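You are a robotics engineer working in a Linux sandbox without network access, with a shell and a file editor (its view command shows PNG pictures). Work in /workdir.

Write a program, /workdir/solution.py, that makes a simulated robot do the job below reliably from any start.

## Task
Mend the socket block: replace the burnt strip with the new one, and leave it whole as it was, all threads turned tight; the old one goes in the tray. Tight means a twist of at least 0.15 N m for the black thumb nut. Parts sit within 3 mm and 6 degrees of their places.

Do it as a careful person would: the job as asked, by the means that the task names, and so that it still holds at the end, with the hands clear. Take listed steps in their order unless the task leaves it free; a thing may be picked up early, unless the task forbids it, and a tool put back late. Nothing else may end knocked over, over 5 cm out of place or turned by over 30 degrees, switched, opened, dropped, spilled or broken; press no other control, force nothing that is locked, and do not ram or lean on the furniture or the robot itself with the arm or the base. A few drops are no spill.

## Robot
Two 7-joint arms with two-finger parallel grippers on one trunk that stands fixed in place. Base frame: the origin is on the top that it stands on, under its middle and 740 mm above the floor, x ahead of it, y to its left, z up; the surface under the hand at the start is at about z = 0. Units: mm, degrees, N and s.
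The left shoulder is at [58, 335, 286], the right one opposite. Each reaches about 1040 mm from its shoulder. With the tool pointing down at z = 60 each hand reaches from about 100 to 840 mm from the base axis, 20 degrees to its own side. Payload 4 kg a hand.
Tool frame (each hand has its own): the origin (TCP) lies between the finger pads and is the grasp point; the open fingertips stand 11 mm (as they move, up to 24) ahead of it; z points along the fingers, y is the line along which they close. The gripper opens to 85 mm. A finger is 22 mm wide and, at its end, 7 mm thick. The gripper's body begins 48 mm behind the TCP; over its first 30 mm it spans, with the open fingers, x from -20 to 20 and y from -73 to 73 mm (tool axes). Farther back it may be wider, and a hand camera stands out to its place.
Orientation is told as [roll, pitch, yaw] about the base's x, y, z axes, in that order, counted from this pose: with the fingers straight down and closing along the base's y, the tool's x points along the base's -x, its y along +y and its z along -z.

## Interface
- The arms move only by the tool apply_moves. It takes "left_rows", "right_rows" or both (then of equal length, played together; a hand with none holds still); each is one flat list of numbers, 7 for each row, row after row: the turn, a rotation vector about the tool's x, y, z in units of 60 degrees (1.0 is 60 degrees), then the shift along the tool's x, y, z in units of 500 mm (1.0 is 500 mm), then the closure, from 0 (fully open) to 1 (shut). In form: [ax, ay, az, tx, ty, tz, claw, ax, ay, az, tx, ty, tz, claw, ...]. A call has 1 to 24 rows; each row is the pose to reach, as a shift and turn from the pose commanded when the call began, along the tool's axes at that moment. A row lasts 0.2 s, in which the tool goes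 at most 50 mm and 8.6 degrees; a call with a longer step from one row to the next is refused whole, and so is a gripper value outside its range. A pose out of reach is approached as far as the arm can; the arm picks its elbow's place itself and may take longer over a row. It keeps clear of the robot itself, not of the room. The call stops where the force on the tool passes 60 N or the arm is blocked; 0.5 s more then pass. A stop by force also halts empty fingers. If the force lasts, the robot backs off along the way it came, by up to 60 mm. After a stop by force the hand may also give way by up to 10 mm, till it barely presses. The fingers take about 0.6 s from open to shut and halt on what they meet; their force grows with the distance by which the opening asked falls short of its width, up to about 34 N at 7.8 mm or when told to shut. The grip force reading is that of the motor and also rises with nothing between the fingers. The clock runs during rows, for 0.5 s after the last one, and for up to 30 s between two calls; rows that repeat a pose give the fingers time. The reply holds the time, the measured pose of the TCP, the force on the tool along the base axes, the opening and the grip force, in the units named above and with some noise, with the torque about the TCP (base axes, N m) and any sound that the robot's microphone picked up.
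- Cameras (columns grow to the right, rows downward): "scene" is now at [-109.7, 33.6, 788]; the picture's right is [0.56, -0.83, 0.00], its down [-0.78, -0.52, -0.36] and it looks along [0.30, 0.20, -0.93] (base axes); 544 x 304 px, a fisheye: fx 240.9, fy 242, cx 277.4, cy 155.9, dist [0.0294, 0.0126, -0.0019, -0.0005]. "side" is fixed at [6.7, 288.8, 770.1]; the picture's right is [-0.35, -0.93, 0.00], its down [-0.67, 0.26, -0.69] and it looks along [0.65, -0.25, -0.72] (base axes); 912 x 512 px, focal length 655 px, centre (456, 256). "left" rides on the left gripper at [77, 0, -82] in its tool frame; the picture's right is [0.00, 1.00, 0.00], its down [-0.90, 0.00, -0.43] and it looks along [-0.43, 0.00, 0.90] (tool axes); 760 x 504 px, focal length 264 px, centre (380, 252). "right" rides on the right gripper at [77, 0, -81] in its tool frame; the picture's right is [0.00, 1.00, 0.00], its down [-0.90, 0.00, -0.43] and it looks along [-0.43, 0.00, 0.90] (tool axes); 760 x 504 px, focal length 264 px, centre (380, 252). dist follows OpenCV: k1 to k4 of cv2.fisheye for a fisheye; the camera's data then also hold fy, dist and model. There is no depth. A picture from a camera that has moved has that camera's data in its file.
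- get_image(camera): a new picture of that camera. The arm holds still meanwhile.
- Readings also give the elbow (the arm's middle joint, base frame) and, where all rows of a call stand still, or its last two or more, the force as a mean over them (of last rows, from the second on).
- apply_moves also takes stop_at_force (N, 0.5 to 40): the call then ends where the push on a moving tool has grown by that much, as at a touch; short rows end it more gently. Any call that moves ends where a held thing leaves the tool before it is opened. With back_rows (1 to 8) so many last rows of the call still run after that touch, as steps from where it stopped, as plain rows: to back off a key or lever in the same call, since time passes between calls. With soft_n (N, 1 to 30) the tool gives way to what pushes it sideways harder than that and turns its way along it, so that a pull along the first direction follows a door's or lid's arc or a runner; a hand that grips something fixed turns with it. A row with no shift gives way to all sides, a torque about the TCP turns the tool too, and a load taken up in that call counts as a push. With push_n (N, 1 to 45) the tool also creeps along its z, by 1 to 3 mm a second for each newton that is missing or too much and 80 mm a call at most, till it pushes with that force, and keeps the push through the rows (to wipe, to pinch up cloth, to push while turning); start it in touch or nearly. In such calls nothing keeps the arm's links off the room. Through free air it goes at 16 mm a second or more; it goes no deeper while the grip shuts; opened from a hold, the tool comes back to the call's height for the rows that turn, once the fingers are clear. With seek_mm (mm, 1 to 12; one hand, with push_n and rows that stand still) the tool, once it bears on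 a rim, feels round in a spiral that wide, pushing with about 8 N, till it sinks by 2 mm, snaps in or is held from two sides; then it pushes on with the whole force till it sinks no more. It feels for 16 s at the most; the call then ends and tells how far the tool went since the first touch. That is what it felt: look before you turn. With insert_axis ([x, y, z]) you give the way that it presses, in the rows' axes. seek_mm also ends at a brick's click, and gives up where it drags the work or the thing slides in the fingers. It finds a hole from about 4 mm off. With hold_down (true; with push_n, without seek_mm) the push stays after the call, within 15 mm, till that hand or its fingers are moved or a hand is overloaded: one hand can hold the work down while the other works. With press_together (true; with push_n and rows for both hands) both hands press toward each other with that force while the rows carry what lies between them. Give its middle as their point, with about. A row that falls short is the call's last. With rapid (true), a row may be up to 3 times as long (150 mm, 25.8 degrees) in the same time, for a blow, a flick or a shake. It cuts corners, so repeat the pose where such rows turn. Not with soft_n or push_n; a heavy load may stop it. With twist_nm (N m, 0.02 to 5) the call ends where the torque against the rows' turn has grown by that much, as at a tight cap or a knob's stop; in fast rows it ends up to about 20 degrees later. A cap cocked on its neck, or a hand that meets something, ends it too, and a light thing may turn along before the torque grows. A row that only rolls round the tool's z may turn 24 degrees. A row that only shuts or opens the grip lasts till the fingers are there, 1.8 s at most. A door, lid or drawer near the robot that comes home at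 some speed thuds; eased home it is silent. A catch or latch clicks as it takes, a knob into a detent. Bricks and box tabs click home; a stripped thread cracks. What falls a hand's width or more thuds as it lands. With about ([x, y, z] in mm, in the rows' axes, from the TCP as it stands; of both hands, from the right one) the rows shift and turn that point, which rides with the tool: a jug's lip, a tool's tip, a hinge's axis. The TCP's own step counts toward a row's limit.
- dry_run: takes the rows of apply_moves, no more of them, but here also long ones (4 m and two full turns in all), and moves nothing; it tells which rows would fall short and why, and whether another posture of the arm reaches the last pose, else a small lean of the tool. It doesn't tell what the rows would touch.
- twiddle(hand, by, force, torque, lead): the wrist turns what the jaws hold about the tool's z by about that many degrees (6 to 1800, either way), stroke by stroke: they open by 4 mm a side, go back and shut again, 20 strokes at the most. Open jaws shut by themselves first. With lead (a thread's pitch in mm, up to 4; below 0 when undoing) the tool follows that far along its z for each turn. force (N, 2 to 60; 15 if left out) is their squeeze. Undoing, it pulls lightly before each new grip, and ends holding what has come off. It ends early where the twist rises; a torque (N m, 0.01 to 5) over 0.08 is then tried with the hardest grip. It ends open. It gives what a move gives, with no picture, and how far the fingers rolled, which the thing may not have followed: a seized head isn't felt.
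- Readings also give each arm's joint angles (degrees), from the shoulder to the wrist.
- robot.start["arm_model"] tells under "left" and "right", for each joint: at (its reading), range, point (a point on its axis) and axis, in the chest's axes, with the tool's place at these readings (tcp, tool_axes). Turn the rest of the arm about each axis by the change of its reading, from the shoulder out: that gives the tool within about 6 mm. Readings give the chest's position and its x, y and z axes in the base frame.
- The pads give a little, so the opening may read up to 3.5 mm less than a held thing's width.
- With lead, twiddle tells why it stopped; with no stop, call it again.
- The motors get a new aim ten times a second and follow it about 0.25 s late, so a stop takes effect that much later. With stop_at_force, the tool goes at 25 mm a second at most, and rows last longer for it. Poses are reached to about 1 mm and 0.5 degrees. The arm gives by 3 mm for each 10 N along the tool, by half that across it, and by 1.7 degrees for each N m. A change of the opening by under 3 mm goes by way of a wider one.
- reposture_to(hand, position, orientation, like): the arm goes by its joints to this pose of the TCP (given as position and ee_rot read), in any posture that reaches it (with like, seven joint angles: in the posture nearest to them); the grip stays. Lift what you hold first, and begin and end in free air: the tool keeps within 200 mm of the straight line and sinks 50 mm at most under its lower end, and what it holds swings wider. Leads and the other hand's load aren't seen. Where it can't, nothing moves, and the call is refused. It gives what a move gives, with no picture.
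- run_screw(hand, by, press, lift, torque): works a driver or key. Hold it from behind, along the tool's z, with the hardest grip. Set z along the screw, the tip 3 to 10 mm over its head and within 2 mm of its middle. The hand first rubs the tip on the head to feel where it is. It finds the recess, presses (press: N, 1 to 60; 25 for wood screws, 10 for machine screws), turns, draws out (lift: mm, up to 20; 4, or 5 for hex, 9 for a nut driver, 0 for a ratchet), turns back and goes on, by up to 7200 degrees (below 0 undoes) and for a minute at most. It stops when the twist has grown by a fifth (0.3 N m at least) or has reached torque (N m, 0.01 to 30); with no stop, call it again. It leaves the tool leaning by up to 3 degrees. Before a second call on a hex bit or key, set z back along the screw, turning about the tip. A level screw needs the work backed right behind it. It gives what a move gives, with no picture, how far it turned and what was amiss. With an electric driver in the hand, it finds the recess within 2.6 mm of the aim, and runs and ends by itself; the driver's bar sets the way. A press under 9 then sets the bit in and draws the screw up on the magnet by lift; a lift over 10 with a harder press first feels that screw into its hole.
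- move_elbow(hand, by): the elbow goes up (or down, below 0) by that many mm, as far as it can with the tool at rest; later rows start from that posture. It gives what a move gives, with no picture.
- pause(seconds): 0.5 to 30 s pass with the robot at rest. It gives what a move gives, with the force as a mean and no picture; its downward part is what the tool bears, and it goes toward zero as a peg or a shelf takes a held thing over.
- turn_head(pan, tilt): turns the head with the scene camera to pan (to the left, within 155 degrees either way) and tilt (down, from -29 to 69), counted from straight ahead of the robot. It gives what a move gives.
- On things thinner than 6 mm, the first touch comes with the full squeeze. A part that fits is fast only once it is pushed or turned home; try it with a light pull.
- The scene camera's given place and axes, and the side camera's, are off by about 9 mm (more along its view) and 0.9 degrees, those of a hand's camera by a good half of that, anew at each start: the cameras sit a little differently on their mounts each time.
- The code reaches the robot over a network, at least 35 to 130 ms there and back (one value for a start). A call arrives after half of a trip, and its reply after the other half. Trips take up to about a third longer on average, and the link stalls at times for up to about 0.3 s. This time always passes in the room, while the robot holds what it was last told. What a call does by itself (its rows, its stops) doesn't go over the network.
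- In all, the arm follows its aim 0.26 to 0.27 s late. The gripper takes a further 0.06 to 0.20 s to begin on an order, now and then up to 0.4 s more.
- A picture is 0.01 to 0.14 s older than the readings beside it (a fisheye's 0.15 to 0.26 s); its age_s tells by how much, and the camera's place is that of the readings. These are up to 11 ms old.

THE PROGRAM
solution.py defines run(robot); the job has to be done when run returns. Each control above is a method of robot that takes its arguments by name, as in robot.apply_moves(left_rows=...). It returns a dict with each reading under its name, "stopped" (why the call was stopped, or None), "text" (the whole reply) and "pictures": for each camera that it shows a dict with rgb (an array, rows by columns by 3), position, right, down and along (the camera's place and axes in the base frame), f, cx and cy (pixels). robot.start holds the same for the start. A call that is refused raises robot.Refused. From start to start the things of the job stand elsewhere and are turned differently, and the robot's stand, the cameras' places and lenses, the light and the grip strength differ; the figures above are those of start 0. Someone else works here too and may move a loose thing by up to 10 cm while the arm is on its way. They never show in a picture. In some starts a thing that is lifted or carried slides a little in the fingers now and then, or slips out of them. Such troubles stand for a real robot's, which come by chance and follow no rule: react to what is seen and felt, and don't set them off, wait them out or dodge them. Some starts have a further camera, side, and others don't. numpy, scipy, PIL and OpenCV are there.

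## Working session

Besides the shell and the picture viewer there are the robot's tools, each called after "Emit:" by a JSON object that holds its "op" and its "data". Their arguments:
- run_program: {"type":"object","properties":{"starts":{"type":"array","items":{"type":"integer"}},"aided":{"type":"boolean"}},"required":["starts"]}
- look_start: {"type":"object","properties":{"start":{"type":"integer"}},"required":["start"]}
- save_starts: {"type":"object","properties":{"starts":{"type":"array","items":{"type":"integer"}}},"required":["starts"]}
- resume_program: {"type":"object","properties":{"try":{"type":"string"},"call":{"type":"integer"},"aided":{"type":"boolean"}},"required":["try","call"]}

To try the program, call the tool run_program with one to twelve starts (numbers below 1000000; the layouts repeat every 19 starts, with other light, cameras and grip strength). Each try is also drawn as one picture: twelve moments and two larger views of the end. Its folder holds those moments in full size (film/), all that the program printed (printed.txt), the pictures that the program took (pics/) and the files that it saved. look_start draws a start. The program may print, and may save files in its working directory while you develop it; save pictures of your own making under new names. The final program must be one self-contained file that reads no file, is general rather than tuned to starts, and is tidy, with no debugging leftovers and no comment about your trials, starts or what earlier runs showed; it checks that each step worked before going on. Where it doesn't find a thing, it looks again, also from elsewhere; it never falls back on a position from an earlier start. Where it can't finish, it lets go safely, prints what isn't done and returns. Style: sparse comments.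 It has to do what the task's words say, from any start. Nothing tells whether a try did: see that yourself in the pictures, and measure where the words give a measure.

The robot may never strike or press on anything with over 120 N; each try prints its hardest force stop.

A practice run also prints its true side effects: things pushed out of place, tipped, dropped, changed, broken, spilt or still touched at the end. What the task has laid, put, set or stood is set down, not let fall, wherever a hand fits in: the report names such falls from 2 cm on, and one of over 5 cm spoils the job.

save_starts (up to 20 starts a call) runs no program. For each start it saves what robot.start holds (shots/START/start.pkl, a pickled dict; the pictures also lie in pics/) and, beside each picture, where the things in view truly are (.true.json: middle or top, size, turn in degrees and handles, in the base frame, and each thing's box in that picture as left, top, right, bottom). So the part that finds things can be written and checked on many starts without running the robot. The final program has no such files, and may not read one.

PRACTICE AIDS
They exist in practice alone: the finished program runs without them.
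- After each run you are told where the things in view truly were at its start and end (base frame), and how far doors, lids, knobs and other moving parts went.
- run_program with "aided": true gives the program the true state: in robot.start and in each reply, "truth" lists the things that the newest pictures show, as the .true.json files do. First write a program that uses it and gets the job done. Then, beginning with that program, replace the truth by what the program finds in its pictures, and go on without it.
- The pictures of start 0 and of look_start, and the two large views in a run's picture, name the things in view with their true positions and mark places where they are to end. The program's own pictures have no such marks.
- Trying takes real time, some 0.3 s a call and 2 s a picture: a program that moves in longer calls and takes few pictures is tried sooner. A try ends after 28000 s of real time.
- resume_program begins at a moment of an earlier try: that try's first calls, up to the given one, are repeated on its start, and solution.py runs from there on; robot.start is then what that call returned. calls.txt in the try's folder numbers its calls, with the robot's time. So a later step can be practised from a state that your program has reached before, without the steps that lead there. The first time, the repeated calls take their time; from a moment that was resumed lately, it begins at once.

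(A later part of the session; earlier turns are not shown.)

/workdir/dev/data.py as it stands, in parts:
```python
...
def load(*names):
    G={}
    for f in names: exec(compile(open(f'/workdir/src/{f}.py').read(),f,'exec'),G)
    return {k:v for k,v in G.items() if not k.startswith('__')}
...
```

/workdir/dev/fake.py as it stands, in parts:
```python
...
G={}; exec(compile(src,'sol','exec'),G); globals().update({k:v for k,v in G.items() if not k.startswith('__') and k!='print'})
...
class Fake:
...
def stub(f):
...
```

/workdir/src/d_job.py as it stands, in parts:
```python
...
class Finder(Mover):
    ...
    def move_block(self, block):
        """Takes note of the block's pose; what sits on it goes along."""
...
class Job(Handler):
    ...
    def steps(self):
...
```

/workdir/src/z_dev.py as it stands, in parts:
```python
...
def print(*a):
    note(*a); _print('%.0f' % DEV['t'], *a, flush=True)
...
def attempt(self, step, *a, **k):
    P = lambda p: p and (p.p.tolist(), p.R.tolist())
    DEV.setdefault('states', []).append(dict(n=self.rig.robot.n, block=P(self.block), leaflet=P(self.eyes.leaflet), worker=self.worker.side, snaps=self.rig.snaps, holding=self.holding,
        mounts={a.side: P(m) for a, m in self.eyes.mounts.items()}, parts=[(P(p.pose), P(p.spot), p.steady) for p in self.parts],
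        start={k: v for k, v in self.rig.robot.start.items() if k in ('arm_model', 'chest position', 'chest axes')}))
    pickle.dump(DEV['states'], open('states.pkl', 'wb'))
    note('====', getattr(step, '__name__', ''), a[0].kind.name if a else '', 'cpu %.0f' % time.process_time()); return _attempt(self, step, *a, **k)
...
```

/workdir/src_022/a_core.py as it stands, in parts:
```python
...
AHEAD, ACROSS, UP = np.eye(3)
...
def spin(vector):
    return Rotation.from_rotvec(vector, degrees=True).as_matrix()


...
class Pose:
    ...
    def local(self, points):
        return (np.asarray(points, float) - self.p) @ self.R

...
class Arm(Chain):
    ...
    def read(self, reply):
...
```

Emit:
{"op": "resume_program", "data": {"try": "020_start28", "call": 389, "aided": true}}

```text
start 28: the program ran to its end; ended at 1607 s after 720 calls; force stops 0; side effects: none; picture: runs/023_start28/film.png
truly, at the start (base frame, mm): new strip middle [922.0, 30.0, 18.0], turned 63.0 degrees; orange block cover middle [655.0, 70.0, 30.0], turned 180.0 degrees; white outlet middle [725.0, 70.0, 43.0], turned 180.0 degrees; white outlet middle [655.0, 70.0, 43.0], turned 180.0 degrees; white outlet middle [585.0, 70.0, 43.0], turned 180.0 degrees; black thumb nut middle [786.0, 70.0, 49.0], turned -180.0 degrees; black thumb nut middle [524.0, 70.0, 49.0], turned -180.0 degrees; tray top [372.0, -68.0, 14.0], turned 0.0 degrees; tray middle [372.0, -68.0, 21.0], turned -180.0 degrees; socket block leaflet middle [706.0, -291.0, 133.0], turned 176.0 degrees; grey socket block base middle [630.0, 92.0, 32.0], turned 180.0 degrees; plywood repair board middle [655.0, 10.0, 8.0], turned -180.0 degrees
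truly, at the end (base frame, mm): blue contact strip middle [657.0, 54.0, 26.0], turned -180.0 degrees; new strip middle [657.0, 82.0, 26.0], turned 0.0 degrees; orange block cover middle [655.0, 291.0, 12.0], turned 180.0 degrees; white outlet middle [657.0, -12.0, 19.0], turned 2.0 degrees; white outlet middle [645.0, 199.0, 9.0], turned -180.0 degrees; white outlet middle [368.0, 280.0, 9.0], turned -179.0 degrees; black thumb nut middle [786.0, 190.0, 8.0], turned -110.0 degrees; black thumb nut middle [526.0, 202.0, 8.0], turned -82.0 degrees; burnt strip middle [374.0, -68.0, 22.0], turned 180.0 degrees; tray top [373.0, -68.0, 14.0], turned 0.0 degrees; plywood repair board middle [656.0, 10.0, 8.0], turned -180.0 degrees; grey socket block base middle [631.0, 90.0, 32.0], turned -180.0 degrees; socket block leaflet middle [706.0, -291.0, 133.0], turned 176.0 degrees; tray middle [373.0, -68.0, 21.0], turned -180.0 degrees
een tilt 0 err [ 0.7 -0.2  0. ] yaw 0.0 truetilt 0
743    back
785 DROPPED outlet -70.0 (59, 45) at [-71.  60.  34.] yaw -180 tilt 2 pic 11
795       seen tilt 0 err [0.2 0.2 0.5] yaw -0.7 truetilt 2
829 Setback: the outlet lay awkwardly.
840       seen tilt 0 err [0.4 0.6 0. ] yaw 0.3 truetilt 0
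840    back
904 DROPPED outlet 0.0 ('flip', array([180.,   0.,   0.])) at [-220.  223.    9.] yaw 177 tilt 180 pic 25
914       seen tilt 180 err [ 0.7  1.  -0.1] yaw -0.1 truetilt 180
951 Setback: the outlet lay awkwardly.
966       seen tilt 0 err [0.5 0.4 0. ] yaw -0.5 truetilt 0
966    back
1007 DROPPED outlet 70.0 (30, 45) at [69. 36. 31.] yaw 179 tilt 37 pic 34
1030       seen tilt 36 err [0.4 0.6 0.3] yaw 0.5 truetilt 37
1065 Setback: the outlet lay awkwardly.
1080       seen tilt 0 err [0.7 0.3 0. ] yaw -0.2 truetilt 0
1080    back
1122 DROPPED outlet -70.0 (75, 45) at [-220.  231.    9.] yaw -180 tilt 0 pic 45
1146       seen tilt 179 err [ 0.6 -0.1 -0.2] yaw -0.5 truetilt 180
1195 Setback: the outlet lay awkwardly.
1206       seen tilt 0 err [0.7 0.2 0. ] yaw -0.5 truetilt 0
1206    back
1250 DROPPED outlet 0.0 (40, 45) at [-280.   10.   19.] yaw 88 tilt 0 pic 56
1311       seen tilt 31 err [ 1.2 -0.1  0.7] yaw -0.3 truetilt 32
1349 Setback: the outlet lay awkwardly.
1359       seen tilt 0 err [0.8 1.  0. ] yaw -0.4 truetilt 0
1359    back
1393 cannot drop the outlet did not come down on a bare place
1457 DROPPED outlet -70.0 (25, 45) at [-69.  34.  39.] yaw 176 tilt 12 pic 78
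1478       seen tilt 10 err [1.1 0.5 0.5] yaw -0.8 truetilt 12
1509 Setback: the outlet lay awkwardly.
1519       seen tilt 0 err [ 0.5 -0.1  0. ] yaw -0.5 truetilt 0
1519    back
1560 DROPPED outlet 0.0 (-15, 45) at [  0. -82.  19.] yaw 2 tilt 180 pic 89
1572       seen tilt 180 err [0.5 0.  0.2] yaw -0.2 truetilt 180
1572 Setback: there is no room to put down the outlet.
1581       seen tilt 180 err [0.3 0.  0.2] yaw -0.3 truetilt 180
1581 Setback: there is no room to put down the outlet.
1586       seen tilt 180 err [ 0.6 -0.1  0.2] yaw -0.3 truetilt 180
1586 Setback: there is no room to put down the outlet.
1592       seen tilt 180 err [0.3 0.1 0.2] yaw -0.3 truetilt 180
1592 Setback: there is no room to put down the outlet.
1598       seen tilt 180 err [ 0.4 -0.2  0.2] yaw -0.3 truetilt 180
1598 Setback: there is no room to put down the outlet.
1603       seen tilt 180 err [0.5 0.1 0.2] yaw -0.4 truetilt 180
1603 Setback: there is no room to put down the outlet.
1607    STUCK
```

```bash
cd /workdir; d=$(ls -d runs/* | tail -1); echo $d; grep "^##" $d/trace.txt | grep -E "DROPPED|Setback|STUCK|seen tilt|rescue|back$|cannot|heard|Error" | sed 's/  */ /g; s/^## //' | cut -c1-190; tail -3 $d/printed.txt
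```

```text
runs/023_start28
710 DROPPED outlet 70.00 (12, 45) at [ 0. 131. 9.] yaw -180 tilt 0 pic 3
720 seen tilt 0 err [ 0.7 -0.2 0. ] yaw 0.0 truetilt 0
743 back
785 DROPPED outlet -70.00 (59, 45) at [-71. 60. 34.] yaw -180 tilt 2 pic 11
795 seen tilt 0 err [0.2 0.2 0.5] yaw -0.7 truetilt 2
795 rescue tilt 0 grip [-70.7 60.6 57. ] head 269 lean 0 open 64 end [-200. 130. 31.5] head 270 lean 0 left 0 cpu 17
829 Setback: the outlet lay awkwardly.
840 seen tilt 0 err [0.4 0.6 0. ] yaw 0.3 truetilt 0
840 back
859 rescue tilt 145 grip [70.4 51.8 43.8] head 270 lean 0 open 64 end [-219.9 237.1 15.9] head 270 lean 66 left 79 cpu 28
904 DROPPED outlet 0.00 ('flip', array([180., 0., 0.])) at [-220. 223. 9.] yaw 177 tilt 180 pic 25
914 seen tilt 180 err [ 0.7 1. -0.1] yaw -0.1 truetilt 180
914 rescue tilt 180 grip [-220.2 206.5 27. ] head 87 lean 68 open 64 end [-219.9 244.5 29.2] head 90 lean -52 left 60 cpu 41
951 Setback: the outlet lay awkwardly.
966 seen tilt 0 err [0.5 0.4 0. ] yaw -0.5 truetilt 0
966 back
1007 DROPPED outlet 70.00 (30, 45) at [69. 36. 31.] yaw 179 tilt 37 pic 34
1030 seen tilt 36 err [0.4 0.6 0.3] yaw 0.5 truetilt 37
1030 rescue tilt 36 grip [69.6 50.2 43.2] head 269 lean 0 open 64 end [ 4.3 129.8 27.1] head 180 lean -36 left 1 cpu 64
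1065 Setback: the outlet lay awkwardly.
1080 seen tilt 0 err [0.7 0.3 0. ] yaw -0.2 truetilt 0
1080 back
1122 DROPPED outlet -70.00 (75, 45) at [-220. 231. 9.] yaw -180 tilt 0 pic 45
1146 seen tilt 179 err [ 0.6 -0.1 -0.2] yaw -0.5 truetilt 180
1146 rescue tilt 179 grip [-94.1 128.8 26.8] head 5 lean 68 open 60 end [-279.9 24.7 38.7] head 90 lean -56 left 55 cpu 87
1195 Setback: the outlet lay awkwardly.
1206 seen tilt 0 err [0.7 0.2 0. ] yaw -0.5 truetilt 0
1206 back
1250 DROPPED outlet 0.00 (40, 45) at [-280. 10. 19.] yaw 88 tilt 0 pic 56
1311 seen tilt 31 err [ 1.2 -0.1 0.7] yaw -0.3 truetilt 32
1311 rescue tilt 31 grip [-2.7 42.6 43.9] head -88 lean 0 open 64 end [-60.1 -83.1 30.3] head 90 lean -31 left 0 cpu 128
1349 Setback: the outlet lay awkwardly.
1359 seen tilt 0 err [0.8 1. 0. ] yaw -0.4 truetilt 0
1359 back
1365 rescue tilt 106 grip [ 1.2 142. 33.2] head 269 lean 40 open 60 end [ -5.4 130. 31.1] head 180 lean -40 left 26 cpu 130
1393 cannot drop the outlet did not come down on a bare place
1457 DROPPED outlet -70.00 (25, 45) at [-69. 34. 39.] yaw 176 tilt 12 pic 78
1478 seen tilt 10 err [1.1 0.5 0.5] yaw -0.8 truetilt 12
1478 rescue tilt 10 grip [-68. 34.9 58.5] head 265 lean 0 open 64 end [-289.8 206.8 27.8] head 270 lean -10 left 1 cpu 148
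1509 Setback: the outlet lay awkwardly.
1519 seen tilt 0 err [ 0.5 -0.1 0. ] yaw -0.5 truetilt 0
1519 back
1560 DROPPED outlet 0.00 (-15, 45) at [ 0. -82. 19.] yaw 2 tilt 180 pic 89
1572 seen tilt 180 err [0.5 0. 0.2] yaw -0.2 truetilt 180
1572 Setback: there is no room to put down the outlet.
1581 seen tilt 180 err [0.3 0. 0.2] yaw -0.3 truetilt 180
1581 Setback: there is no room to put down the outlet.
1586 seen tilt 180 err [ 0.6 -0.1 0.2] yaw -0.3 truetilt 180
1586 Setback: there is no room to put down the outlet.
1592 seen tilt 180 err [0.3 0.1 0.2] yaw -0.3 truetilt 180
1592 Setback: there is no room to put down the outlet.
1598 seen tilt 180 err [ 0.4 -0.2 0.2] yaw -0.3 truetilt 180
1598 Setback: there is no room to put down the outlet.
1603 seen tilt 180 err [0.5 0.1 0.2] yaw -0.4 truetilt 180
1603 Setback: there is no room to put down the outlet.
1607 STUCK
1603       seen tilt 180 err [0.5 0.1 0.2] yaw -0.4 truetilt 180
1603 Setback: there is no room to put down the outlet.
1607    STUCK
```

```bash
cd /workdir; grep -E "^##|picture|confirm" runs/023_start28/trace.txt | awk '/DROPPED outlet 70.00 \(12/,/seen tilt/' | cut -c1-150; echo; grep -E "^##|picture" runs/023_start28/trace.txt | awk '/DROPPED outlet 70.00 \(30/,/seen tilt/' | cut -c1-150; echo; grep -E "^##|picture" runs/023_start28/trace.txt | awk '/DROPPED outlet 0.00 \(40/,/seen tilt/' | cut -c1-150; grep "^## .*block" runs/023_start28/trace.txt | tail -4; grep -E "^##" runs/023_start28/trace.txt | awk '$2>=1365 && $2<=1400' | cut -c1-150
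```

```text
## 710 DROPPED outlet 70.00 (12, 45) at [  0. 131.   9.] yaw -180 tilt 0 pic 3
## 710 ==== back outlet cpu 1
45 picture 4 ['view', 'look_at', 'study', 'locate']
   confirm outlet ['find', 'study', 'locate'] ways[0, 1, 2, 5] moved [-18.   5. -50.] sure 0.00
48 picture 5 ['view', 'look_at', 'study', 'locate']
51 picture 6 ['view', 'look_at', 'study', 'locate']
   confirm outlet ['measure', 'study', 'locate'] ways[0, 1, 2, 5] moved [-0.4 -0.4 -0.5] sure 0.94
   confirm outlet ['resting', 'measure', 'study'] ways[0, 1, 5] moved [-0.2  0.1  0. ] sure 0.94
## 720   study outlet True [  0.8 131.3   0. ] -179.90 tilt 0.0 err [ 0.7 -0.2  0. ] yaw 0.0 truetilt 0
## 720   located outlet [  0.8 131.3   0. ] -179.90 tilt 0.0 err [ 0.7 -0.2  0. ] yaw 0.0 truetilt 0
## 720       seen tilt 0 err [ 0.7 -0.2  0. ] yaw 0.0 truetilt 0

## 1007 DROPPED outlet 70.00 (30, 45) at [69. 36. 31.] yaw 179 tilt 37 pic 34
## 1007 ==== back outlet cpu 43
277 picture 35 ['view', 'look_at', 'study', 'locate']
## 1009   study outlet False [  8.6 -89.7   0.8] 179.70 tilt 0.0 
280 picture 36 ['view', 'search', 'locate', 'back']
283 picture 37 ['view', 'look_at', 'study', 'search']
286 picture 38 ['view', 'look_at', 'study', 'search']
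## 1030   study outlet True [69.3 30.9 24. ] 179.60 tilt 36.5 err [0.4 0.6 0.3] yaw 0.5 truetilt 37
## 1030   located outlet [69.3 30.9 24. ] 179.60 tilt 36.5 err [0.4 0.6 0.3] yaw 0.5 truetilt 37
## 1030       seen tilt 36 err [0.4 0.6 0.3] yaw 0.5 truetilt 37

## 1250 DROPPED outlet 0.00 (40, 45) at [-280.   10.   19.] yaw 88 tilt 0 pic 56
## 1250 ==== back outlet cpu 89
454 picture 57 ['view', 'look_at', 'study', 'locate']
## 1252   study outlet False [-221.1  221.5  -10.2] 0.00 tilt 0.0 
457 picture 58 ['view', 'search', 'locate', 'back']
460 picture 59 ['view', 'look_at', 'study', 'search']
463 picture 60 ['view', 'look_at', 'study', 'search']
## 1265   study outlet False [-299.4    7.6    5.7] 89.70 tilt 0.0 
466 picture 61 ['view', 'look_at', 'study', 'search']
## 1274   study outlet False [-266.5   21.    25. ] -144.30 tilt 85.2 
469 picture 62 ['view', 'search', 'locate', 'back']
472 picture 63 ['view', 'look_at', 'study', 'search']
475 picture 64 ['view', 'look_at', 'study', 'search']
## 1288   study outlet False [-301.5    7.7    0.8] 86.30 tilt 0.0 
478 picture 65 ['view', 'look_at', 'study', 'search']
## 1298   study outlet False [-274.5   16.6   35.1] 11.80 tilt 83.3 
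481 picture 66 ['view', 'search', 'locate', 'back']
484 picture 67 ['view', 'look_at', 'study', 'search']
487 picture 68 ['view', 'look_at', 'study', 'search']
## 1311   study outlet True [-2.5 37.9 23. ] -178.20 tilt 31.5 err [ 1.2 -0.1  0.7] yaw -0.3 truetilt 32
## 1311   located outlet [-2.5 37.9 23. ] -178.20 tilt 31.5 err [ 1.2 -0.1  0.7] yaw -0.3 truetilt 32
## 1311       seen tilt 31 err [ 1.2 -0.1  0.7] yaw -0.3 truetilt 32
## 1209   block [656.8  69.3   0. ] -0.13
## 1362   block [656.7  69.6   0. ] -0.10
## 1414   block [657.   69.5   0. ] -0.12
## 1523   block [657.   69.6   0. ] -0.12
## 1365   located outlet [  1.  129.8   0. ] 89.00 tilt 0.0 err [1.  0.4 0. ] yaw -0.1 truetilt 0
## 1365   rescue tilt 106 grip [  1.2 142.   33.2] head 269 lean 40 open 60 end [ -5.4 130.   31.1] head 180 lean -40 left 26 cpu 130
## 1393   touch 12.01
## 1393 cannot drop the outlet did not come down on a bare place
```

```bash
cd /workdir; cat > /tmp/q.py <<'EOF'
import sys; sys.argv=['x']; exec(open('/workdir/dev/fake.py').read().split("if __name__")[0])
G['print']=print; G['note']=lambda *a: None
S=pickle.load(open('/workdir/runs/023_start28/states.pkl','rb'))[-1]
f=Fake(9); stub(f); j=Job(f)
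for st in j.steps()[:2]: j.attempt(*st[1:])
P=lambda p: p and Pose(p[0],np.array(p[1]))
j.move_block(P(S['block']))
for part,(pose,spot,st) in zip(j.parts,S['parts']):
    part.pose,part.spot=P(pose),P(spot); print(part.kind.name,j.block.local(part.pose.p),part.pose.heading,spot and j.block.local(part.spot.p))
o=j.outlets[1]; o.spot=None; o.pose=j.block@Pose((0,-82,28),spin(AHEAD*180))
for a in ((70,620),(24,715)):
    try: print(j.block.local(j.spot(o,*a).p))
    except Setback as e: print(e)
    o.spot=None
EOF
python3 /tmp/q.py
```

```text
thumb nut [130.1 120.    0. ] -60.16822974121058 [128.6 120.8   0. ]
thumb nut [-130.8  131.8    0. ] -135.20003778752033 [-131.4  130.8    0. ]
outlet [ -4.2 129.6  10. ] -0.09999992592597096 [-270.3  129.9    0. ]
outlet [-58.6 -89.4  -0.5] -0.1001744911271345 None
outlet [-288.9  209.7    0. ] -179.51002444918424 [-290.   209.8    0. ]
cover [ -2.1 221.2   0. ] -0.09930186688144715 [ -1.4 220.8   0. ]
burnt strip [-282.3 -137.6   15. ] -0.5554292320607885 None
new strip [ 0.5 13.  18. ] -0.2975543102456726 None
tray [-283.2 -138.    10. ] -0.1738723286256345 None
[-280.   -0.   10.]
[ 70. 130.   0.]
```

```bash
cd /workdir && wc -l src/*.py && ls dev | head -80 && cat dev/build.sh
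```

```text
  387 src/a_core.py
  107 src/b_parts.py
  302 src/c_sight.py
   40 src/c_truth.py
  998 src/d_job.py
  106 src/z_dev.py
 1940 total
allfake.sh
build.sh
c1.py
c2.py
cal0.py
col.py
d1.py
d_job_truth.py
data.py
e1.py
e10.py
e11.py
e2.py
e3.py
e4.py
e5.py
e6.py
e7.py
e8.py
e9.py
fake.py
k1.py
k2.py
k3.py
kin.py
lib0.py
lib1.py
mk.sh
model.py
mont.py
o2.py
ortho.py
ov.py
ov2.py
pr.sh
sub.py
t1.py
t2.py
t3.py
t4.py
t5.py
t6.py
t_core.py
tr.py
u1.py
u2.py
u3.py
u4.py
u5.py
x_cov.py
x_model.py
x_nut.py
x_slip.py
x_slip0.py
x_stat.py
x_state.py
cd /workdir; cat src/a_core.py src/b_parts.py src/c_sight.py src/d_job.py > solution.py
[ "$1" = dev ] && cat src/z_dev.py >> solution.py
[ -n "$2" ] && cat $2 >> solution.py
python3 -c "import ast;ast.parse(open('solution.py').read())"; wc -l solution.py
```

```bash
cd /workdir && cat src/a_core.py
```

```text
"""Mends the socket block: swaps its burnt strip for the new one and closes it up again.

Lengths are in mm, angles in degrees. A part's frame has its origin under its middle and x along it.
"""
from contextlib import suppress
from itertools import product

import cv2
import numpy as np
from scipy.ndimage import maximum_filter1d
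from scipy.optimize import least_squares
from scipy.spatial import ConvexHull, QhullError
from scipy.spatial.transform import Rotation
from scipy.special import expit

AHEAD, ACROSS, UP = np.eye(3)
LEVEL = np.diag([-1., 1., -1.])


class Setback(Exception):
    """A step did not work, but may be tried again."""


class Blind(Setback):
    """The camera can't get a view of a place."""


class Stuck(Exception):
    """The job cannot go on."""


MISHAPS = Setback, QhullError, ValueError, cv2.error


# ---------------------------------------------------------------- geometry

def spin(vector):
    return Rotation.from_rotvec(vector, degrees=True).as_matrix()


def rotvec(R):
    return Rotation.from_matrix(R).as_rotvec(degrees=True)


def norm(vector):
    return np.linalg.norm(vector, axis=-1)


def wrap(angle, period=360):
    return (angle + period / 2) % period - period / 2


def bearing(vector):
    return np.degrees(np.arctan2(vector[1], vector[0]))


def angle_about(axis, a, b):
    return np.degrees(np.arctan2(np.cross(a, b) @ axis, a @ b - (a @ axis) * (b @ axis)))


class Pose:
    def __init__(self, p, R=np.eye(3)):
        self.p, self.R = np.array(p, float), R

    def __matmul__(self, other):
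        return Pose(self.at(other.p), self.R @ other.R)

    def at(self, points):
        return np.asarray(points, float) @ self.R.T + self.p

    def local(self, points):
        return (np.asarray(points, float) - self.p) @ self.R

    def inverse(self):
        return Pose(-self.p @ self.R, self.R.T)

    def moved(self, shift):
        return Pose(self.p + shift, self.R)

    def turned(self, angle, about=None):
        about, R = self.p if about is None else about, spin(UP * angle)
        return Pose(about + R @ (self.p - about), R @ self.R)

    @property
    def heading(self):
        return bearing(self.R[:, 1]) - 90

    @property
    def tilt(self):
        return np.degrees(np.arccos(np.clip(self.R[2, 2], -1, 1)))


def flat(point, heading=0.):
    return Pose(point, spin(UP * heading))


def tool(heading, lean=0., roll=0.):
    """Fingers down and leaning out toward the heading; without roll the camera is on top."""
    return spin(UP * heading) @ spin(-ACROSS * lean) @ np.diag([1., -1., -1.]) @ spin(UP * roll)


def facing(pose):
    """The heading of a tool pose."""
    return bearing(pose.R[:, 1]) + 90


def between(a, b, step=40., angle=8.):
    turn = rotvec(b.R @ a.R.T)
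    n = max(1, int(np.ceil(max(norm(b.p - a.p) / step, norm(turn) / angle))))
    return [Pose(a.p + (b.p - a.p) * k / n, spin(turn * k / n) @ a.R) for k in range(1, n + 1)]


def through(stops, step, angle):
    return [pose for leg in zip(stops, stops[1:]) for pose in between(*leg, step, angle)]


def box(length, width, top, bottom=0.):
    return np.array(list(product((-length / 2, length / 2), (-width / 2, width / 2), (bottom, top))))


def rounded(length, width, radius, top, bottom=0., steps=3):
    """The corners of a box whose upright edges are rounded."""
    arc = np.radians(np.linspace(0, 90, steps))
    quarter = np.c_[length / 2 - radius * (1 - np.cos(arc)), width / 2 - radius * (1 - np.sin(arc))]
    return np.array([(x * a, y * b, z) for x, y in quarter for a in (-1, 1) for b in (-1, 1) for z in (bottom, top)])


class Solid:
    """A convex obstacle. Moving things are lists of balls: x, y, z, radius."""

    def __init__(self, corners, margin=1.5):
        self.planes, self.margin = ConvexHull(corners).equations, margin

    def gap(self, balls):
        outside = (balls[:, :3] @ self.planes[:, :3].T + self.planes[:, 3]).max(1)
        return (outside - balls[:, 3]).min() - self.margin

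    def rise(self, balls):
        """How far each list of balls has to be raised to pass over."""
        up = self.planes[:, 2]
        inside = balls[..., 3:] + self.margin - balls[..., :3] @ self.planes[:, :3].T - self.planes[:, 3]
        over = (inside[..., up > 1e-6] / up[up > 1e-6]).min(-1)
        return (over * (inside - over[..., None] * up > -1e-6).all(-1)).max(-1)


def placed(pose, balls):
    return np.hstack([pose.at(balls[:, :3]), balls[:, 3:]])


def apart(a, b):
    return (norm(a[:, None, :3] - b[None, :, :3]) - a[:, None, 3] - b[None, :, 3]).min()


# ---------------------------------------------------------------- the arms

def tip_ahead(width):
    return np.interp(width, (30, 46, 58, 85), (24, 22, 19.6, 11))


def hand_balls(width):
    tip, half = tip_ahead(width), width / 2
    balls = [(0, 0, -100, 40), (0, 0, -140, 46), (77, 0, -95, 28)]
    for side in (-1, 1):
        balls += [(x, side * (half + 3.5), tip - back, 4) for x in (-7, 0, 7) for back in (4, 12, 20, 28, 36)]
        balls += [(x, side * (half + 10), tip - 50, 11) for x in (-5, 5)]
        balls += [(0, side * (half / 2 + 27), -45, 17), (0, side * (46 + half / 4), -65, 20),
                  (0, side * 35, -90, 26), (55, side * 25, -150, 26)]
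    return np.array(balls, float)


def pinch(point, heading, lean, clear, width, roll=0.):
    """The tool pose whose fingertips close over the point and keep that far above it."""
    R = tool(heading, lean, roll)
    rise = clear + 11 * np.sin(np.radians(lean)) + 4 * np.cos(np.radians(lean))
    return Pose(point + UP * rise - R[:, 2] * (tip_ahead(width) - 4), R)


class Chain:
    """The kinematics of one arm."""

    def __init__(self, start, side):
        model = start['arm_model'][side]
        chest = Pose(start['chest position'], np.array(start['chest axes']).T)
        self.at, self.range = np.array(model['at']), np.array(model['range'])
        self.points = chest.at(model['point'])
        self.axes = np.array(model['axis']) @ chest.R.T
        self.axes /= norm(self.axes)[:, None]
        self.tcp = chest @ Pose(model['tcp'], Rotation.from_matrix(np.array(model['tool_axes']).T).as_matrix())
        self.shoulder = self.points[1]
        self.upper, self.fore, self.hand = norm(np.diff([*self.points[[1, 3, 5]], self.tcp.p], axis=0))

    def forward(self, q):
        turns = spin(self.axes * (q - self.at)[:, None])
        R, shift = np.eye(3), np.zeros(3)
        joints, axes = np.empty((7, 3)), np.empty((7, 3))
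        for i in range(7):
            joints[i], axes[i] = R @ self.points[i] + shift, R @ self.axes[i]
            R = R @ turns[i]
            shift = joints[i] - R @ self.points[i]
        return Pose(shift, R) @ self.tcp, joints, axes

    def allowed(self, q):
        return q[3] > 10 and np.all(q > self.range[:, 0] + 4) and np.all(q < self.range[:, 1] - 4)

    def wrist(self, pose):
        return pose.p - pose.R[:, 2] * self.hand - self.shoulder

    def reaches(self, pose):
        return 262 < norm(self.wrist(pose)) < self.upper + self.fore - 4

    def azimuth(self, point):
        return bearing(point - self.shoulder)

    def solve(self, pose, swivel=0.):
        """Joint angles for the pose with the third joint at the swivel, or None."""
        if not self.reaches(pose):
            return None
        wrist, a, b = self.wrist(pose), self.upper, self.fore
        d = norm(wrist)
        q = np.zeros(7)
        q[:4] = (bearing(wrist) * self.axes[0, 2],
                 np.degrees(np.arccos(wrist[2] / d) - np.arccos((a * a + d * d - b * b) / (2 * a * d))),
                 swivel, np.degrees(np.arccos((d * d - a * a - b * b) / (2 * a * b))))
        for _ in range(12):
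            straight, joints, axes = self.forward(q)
            miss = wrist + self.shoulder - joints[5]
            if norm(miss) < .5:
                break
            slope = np.cross(axes[:2], joints[5] - joints[:2]).T
            slope = np.c_[slope, np.cross(axes[3], joints[5] - joints[3])]
            q[[0, 1, 3]] += np.degrees(np.linalg.lstsq(slope, miss, rcond=None)[0]).clip(-20, 20)
        else:
            return None
        found = []
        hinge = np.cross(straight.R[:, 2], pose.R[:, 2]) + 1e-9 * axes[5]
        for sign in (1, -1):
            bent = q.copy()
            bent[4] = angle_about(axes[4], axes[5], sign * hinge)
            bent[5] = sign * angle_about(hinge / norm(hinge), straight.R[:, 2], pose.R[:, 2])
            unrolled, _, last = self.forward(bent)
            bent[6] = angle_about(last[6], unrolled.R[:, 0], pose.R[:, 0])
            if self.allowed(bent):
                found.append(bent)
        return min(found, key=lambda q: abs(q[4]), default=None)

    def trace(self, q, way):
        """The postures that the arm takes along these rows, or None where it can't follow them."""
        postures = []
        for pose in way:
            before = q
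            for _ in range(15):
                now, joints, axes = self.forward(q)
                miss = np.r_[(pose.p - now.p) / 1000, np.radians(rotvec(pose.R @ now.R.T))]
                if np.abs(miss).max() < 2e-4:
                    break
                J = np.vstack([np.cross(axes, now.p - joints).T / 1000, axes.T])
                step = np.degrees(J.T @ np.linalg.solve(J @ J.T + 1e-6 * np.eye(6), miss))
                q = q + step * min(1, 10 / np.abs(step).max())
            else:
                return None
            if not self.allowed(q) or np.abs(q - before).max() > 35:
                return None
            postures.append(q)
        return postures

    def balls(self, q, width):
        pose, joints, _ = self.forward(q)
        links = [np.linspace((*joints[0], 50), (*joints[1], 56), 3),
                 np.linspace((*joints[1], 56), (*joints[3], 60), 10),
                 np.linspace((*joints[3], 60), (*joints[5], 54), 8),
                 np.linspace((*joints[5], 58), (*pose.at([0, 0, -175]), 46), 4)]
        return np.vstack([*links, placed(pose, hand_balls(width))])


class Arm(Chain):
    def __init__(self, rig, side):
        super().__init__(rig.robot.start, side)
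        self.rig, self.side = rig, side
        self.read(rig.robot.start)
        self.aim = self.pose
        self.opening = 0. if self.squeeze > 10 else min(self.width, 85.)

    def read(self, reply):
        def value(name):
            return reply[f'{self.side}_{name}']
        R = Rotation.from_euler('xyz', value('ee_rot'), degrees=True).as_matrix() @ LEVEL
        self.pose, self.q = Pose(value('position'), R), np.array(value('joint angles'))
        self.width, self.squeeze = value('gripper_width'), value('finger_force')
        self.force = np.array(reply.get(f'{self.side}_mean force', value('wrist_force')))
        self.torque = np.array(value('wrist_torque'))

    def play(self, way, **options):
        """Runs the poses as rows. True if the touch or twist that was asked for ended them."""
        for first in range(0, len(way), 24):
            rows = []
            for pose in way[first:first + 24]:
                step = self.aim.inverse() @ pose
                rows += [*rotvec(step.R) / 60, *step.p / 500, 1 - self.opening / 85]
            stopped = self.rig.call('apply_moves', **{f'{self.side}_rows': [float(v) for v in rows]}, **options)
            if stopped and "row's line" in stopped:
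                self.aim = min(between(self.aim, pose, .1, .1), key=lambda step: norm(step.p - self.pose.p))
            else:
                self.aim = self.pose if stopped else pose
            if stopped and (not options or any(word in stopped for word in ('limit', 'blocked', 'left the tool'))):
                raise Setback(stopped.split(';')[0])
            if stopped:
                return True
            short = norm(self.pose.p - pose.p) > 15 or norm(rotvec(self.pose.R.T @ pose.R)) > 5
            if short and 'push_n' not in options:
                self.aim = self.pose
                raise Setback(f'the {self.side} arm fell short')
        return False

    def go(self, pose, step=40., rest=0, **options):
        return self.play(between(self.aim, pose, step) + [pose] * rest, **options)

    def shift(self, by, step=40., rest=0, **options):
        return self.go(self.aim.moved(by), step, rest, **options)

    def corrected(self, pose):
        """The aim that brings the tool to this pose if the arm keeps its present offset."""
        return Pose(pose.p + (self.aim.p - self.pose.p).clip(-6, 6), self.aim.R @ self.pose.R.T @ pose.R)

    def settle(self, pose, within=.6, step=20.):
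        self.go(self.corrected(pose) if norm(pose.p - self.pose.p) < 25 else pose, step)
        for _ in range(4):
            miss = pose.p - self.pose.p
            if norm(miss * (1, 1, .4)) < within:
                break
            self.go(Pose(self.aim.p + .7 * miss.clip(-6, 6), self.corrected(pose).R))

    def push(self, way, force, **options):
        self.play(way, push_n=force, insert_axis=(-UP @ self.aim.R).tolist(), **options)

    def press(self, force, circle=0., **options):
        """Pushes down, feeling round in a circle if one is given, and eases off; gives the height that it reached."""
        way = [self.aim.moved(circle * min(1, k / 8) * spin(UP * 45 * k)[0]).turned(.8 * np.sin(1.26 * k))
               for k in range(1, 16)] if circle else [self.aim] * 2
        self.push(way + [self.aim], force, **options)
        height = self.pose.p[2]
        for _ in range(6):
            if norm(self.force) < 3:
                break
            self.shift(.35 * self.force, rest=2)
        self.aim = self.pose
        return height

    def grip(self, opening):
        self.opening = opening
        self.play([self.aim])

    def swing(self, q):
        pose = self.forward(q)[0]
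        orientation = Rotation.from_matrix(pose.R @ LEVEL).as_euler('xyz', degrees=True)
        stopped = self.rig.call('reposture_to', hand=self.side, position=pose.p.tolist(),
                                orientation=orientation.tolist(), like=q.tolist())
        self.aim = pose
        if stopped or norm(self.pose.p - pose.p) > 15:
            self.aim = self.pose
            raise Setback(stopped or f'the {self.side} arm fell short')


class Rig:
    def __init__(self, robot):
        self.robot, self.snaps = robot, 0
        self.arms = [Arm(self, side) for side in ('left', 'right')]

    def ask(self, name, **arguments):
        try:
            reply = getattr(self.robot, name)(**arguments)
        except self.robot.Refused as refusal:
            raise Setback(f'{name} was refused: {refusal}')
        # An outlet snaps as it goes home and pops as it comes loose.
        heard = str(reply.get('heard'))
        self.snaps += heard.count('snap') - heard.count('pop')
        return reply

    def call(self, name, **arguments):
        reply = self.ask(name, **arguments)
        for arm in self.arms:
            arm.read(reply)
        return reply['stopped']

    def other(self, arm):
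        return self.arms[arm is self.arms[0]]
```

```bash
cd /workdir && cat src/b_parts.py
```

```text
# ---------------------------------------------------------------- the things

class Look:
    """What shows of a thing in one colour: convex pieces, each added to (1) or cut from (0) those before."""

    def __init__(self, colour, *pieces):
        self.colour, self.pieces = colour, pieces
        self.corners = np.vstack([corners for corners, _ in pieces])

    def repeated(self, shifts):
        return Look(self.colour, *[(corners + shift, solid) for shift in shifts for corners, solid in self.pieces])

    def placed(self, pose):
        return Look(self.colour, *[(pose.at(corners), solid) for corners, solid in self.pieces])


class Kind:
    """A sort of thing: its size, sharp marks and rougher outline, how the fingers take it, and how it may tip over."""

    def __init__(self, name, size, marks, outline=(), held=0, opening=0, clear=0, grips=(0,), period=180, tipped=()):
        self.name, self.size, self.period = name, size, period
        self.marks, self.looks, self.tipped = marks, [*marks, *outline], tipped
        self.held, self.opening, self.clear, self.grips = held, opening, clear, grips
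        length, width, height = size
        self.long = length > 100
        self.step, self.sides = (2., period) if self.long else (1.5, min(period, 90))
        along, across = (np.linspace(4 - d / 2, d / 2 - 4, int(d // 14) + 2) for d in (length, width))
        self.balls = np.array([(x, y, z, 4) for x in along for y in across for z in (4, height - 4)])
        if period < 90:
            self.balls[:, :2] /= np.maximum(1, norm(self.balls[:, :2]) / along[-1])[:, None]

    def foot(self, pose):
        """The point under the thing's middle that is as low as its lowest."""
        return np.r_[pose.at(UP * self.size[2] / 2)[:2], placed(pose, self.balls)[:, 2].min() - 4]

    def upright(self, pose):
        return pose if self.long else flat(self.foot(pose), pose.heading)

    def squared(self, pose, across, point):
        """The pose that pads closing along this axis turn the thing to."""
        side = max((pose.R @ spin(UP * turn)[:, 1] for turn in range(0, 360, self.sides)), key=across.dot)
        axis = np.cross(side, across) + 1e-9
        R = spin(axis / norm(axis) * angle_about(axis / norm(axis), side, across))
        return Pose(point + R @ (pose.p - point), R @ pose.R)

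    def showing(self, pose):
        return min([(0 * UP, self.marks), *self.tipped], key=lambda lie: abs(norm(lie[0]) - pose.tilt))[1]

    def fills(self, width, spare=4):
        return -4 < width - self.held < spare


# Places in the block's frame, whose origin is on the table.
OUTLETS, STUDS, CHANNEL = (70, 0, -70), (131, -131), 14
BOARD_TOP, BASE_TOP, OUTLET_FOOT, COVER_TOP, OUTLET_TOP, STUD_TOP = 10, 18, 34, 42, 52, 54
BOARD = np.array([(-410, -200), (410, 80)])
TRAY_FLOOR = 4
PITCH, THREAD = 1., 6.
TIGHT, FIRM = .22, .33

PINS = Look('pin', *[(piece + ACROSS * side * v, 1) for side in (-1, 1)
                     for piece, v in ((rounded(4.4, 4.4, 2.2, 18, 18), 9.4), (box(7.8, 1.8, 18, 18), 6.2))])
FACE = Look('white', (rounded(42, 38, 4, 18, 18), 1))
FLANK = Look('grey', (rounded(50, 46, 2, 4), 1), (rounded(42, 38, 4, 18), 1))
PLATE = Look('white', (rounded(50, 46, 2, 0), 1), (box(14, 8, 0), 0))
SLOT = Look('pin', (box(14, 8, 0), 1))
CROWN = Look('slate', (rounded(24.6, 24.6, 12.3, 15, 15, 5), 1), (rounded(6.4, 6.4, 3.2, 15, 15, 4), 0))
KNOB = Look('black', (rounded(24.6, 24.6, 12.3, 15, 3, 5), 1), (rounded(16, 16, 8, 3, 0, 4), 1))
SHELL = Look('orange', (rounded(300, 58, 3, 24), 1), *[(box(42.5, 38.5, 24, 24) + AHEAD * u, 0) for u in OUTLETS])
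INSERTS = [box(39, 8, 10.5, 10.5) + AHEAD * u for u in OUTLETS]
RIBS = [box(length, 12, 15, 10) + AHEAD * u for u, length in ((-95, 10), (-35, 30), (35, 30), (95, 10))]
SEATS = [(u, 0, OUTLET_FOOT) for u in OUTLETS]

NUT = Kind('thumb nut', (26, 26, 15), [CROWN], [KNOB], held=25, opening=40, clear=2, period=15,
           tipped=[(AHEAD * 25, [CROWN, KNOB]), (AHEAD * 90, [KNOB])])
COVER = Kind('cover', (300, 58, 24), [SHELL], held=58, opening=78, clear=9)
OUTLET = Kind('outlet', (50, 46, 18), [PINS], [FACE], held=38, opening=56, clear=8.5,
              tipped=[(AHEAD * 30, [PINS, FACE]), (ACROSS * 30, [PINS, FACE]), (AHEAD * 180, [SLOT, PLATE]),
                      (AHEAD * 106, [FLANK]), (ACROSS * 106, [FLANK])])
NEW = Kind('new strip', (200, 12, 15), [Look('red', (box(200, 12, 10), 1), *product(INSERTS, [0]), *product(RIBS, [1])),
                                        Look('brass', *product(INSERTS, [1]), *product(RIBS, [0]))],
           held=12, opening=30, clear=8.2, grips=(-35, 35))
BURNT = Kind('burnt strip', (200, 12, 15), [Look('scorched', *product(INSERTS, [1]), *product(RIBS, [0]))],
             held=12, opening=22, clear=8.2, grips=(-35, 35))
TRAY = Kind('tray', (240, 85, 22), [Look('grey', (np.vstack([rounded(240, 85, 9, 22, 22), box(228, 74, 0)]), 1))])
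BASE = Kind('base of the block', (300, 58, BASE_TOP), [Look('grey', (box(300, 58, BASE_TOP, BOARD_TOP), 1))])
BLOCK = Kind('socket block', (300, 58, OUTLET_TOP), [PINS.repeated(SEATS)], [FACE.repeated(SEATS)])
LEAFLET = Look('paper', (np.array([(x, y, z) for x in (-210., 210.) for y, z in ((96, 0), (-96, 0), (-39, 265))]), 1))


class Part:
    """A thing with its place in the block's frame, its pose as last known and a spot to put it down on."""

    def __init__(self, kind, *home):
        self.kind, self.home = kind, flat(home)
        self.pose = self.spot = None
        self.steady = False

    def solid(self, pose=None):
        return Solid((pose or self.pose).at(box(*self.kind.size)))


def board_inset(block, points):
    """How far inside the repair board's edge the points lie."""
    local = block.local(points)[..., :2]
    return np.minimum(local - BOARD[0], BOARD[1] - local).min(-1)
```

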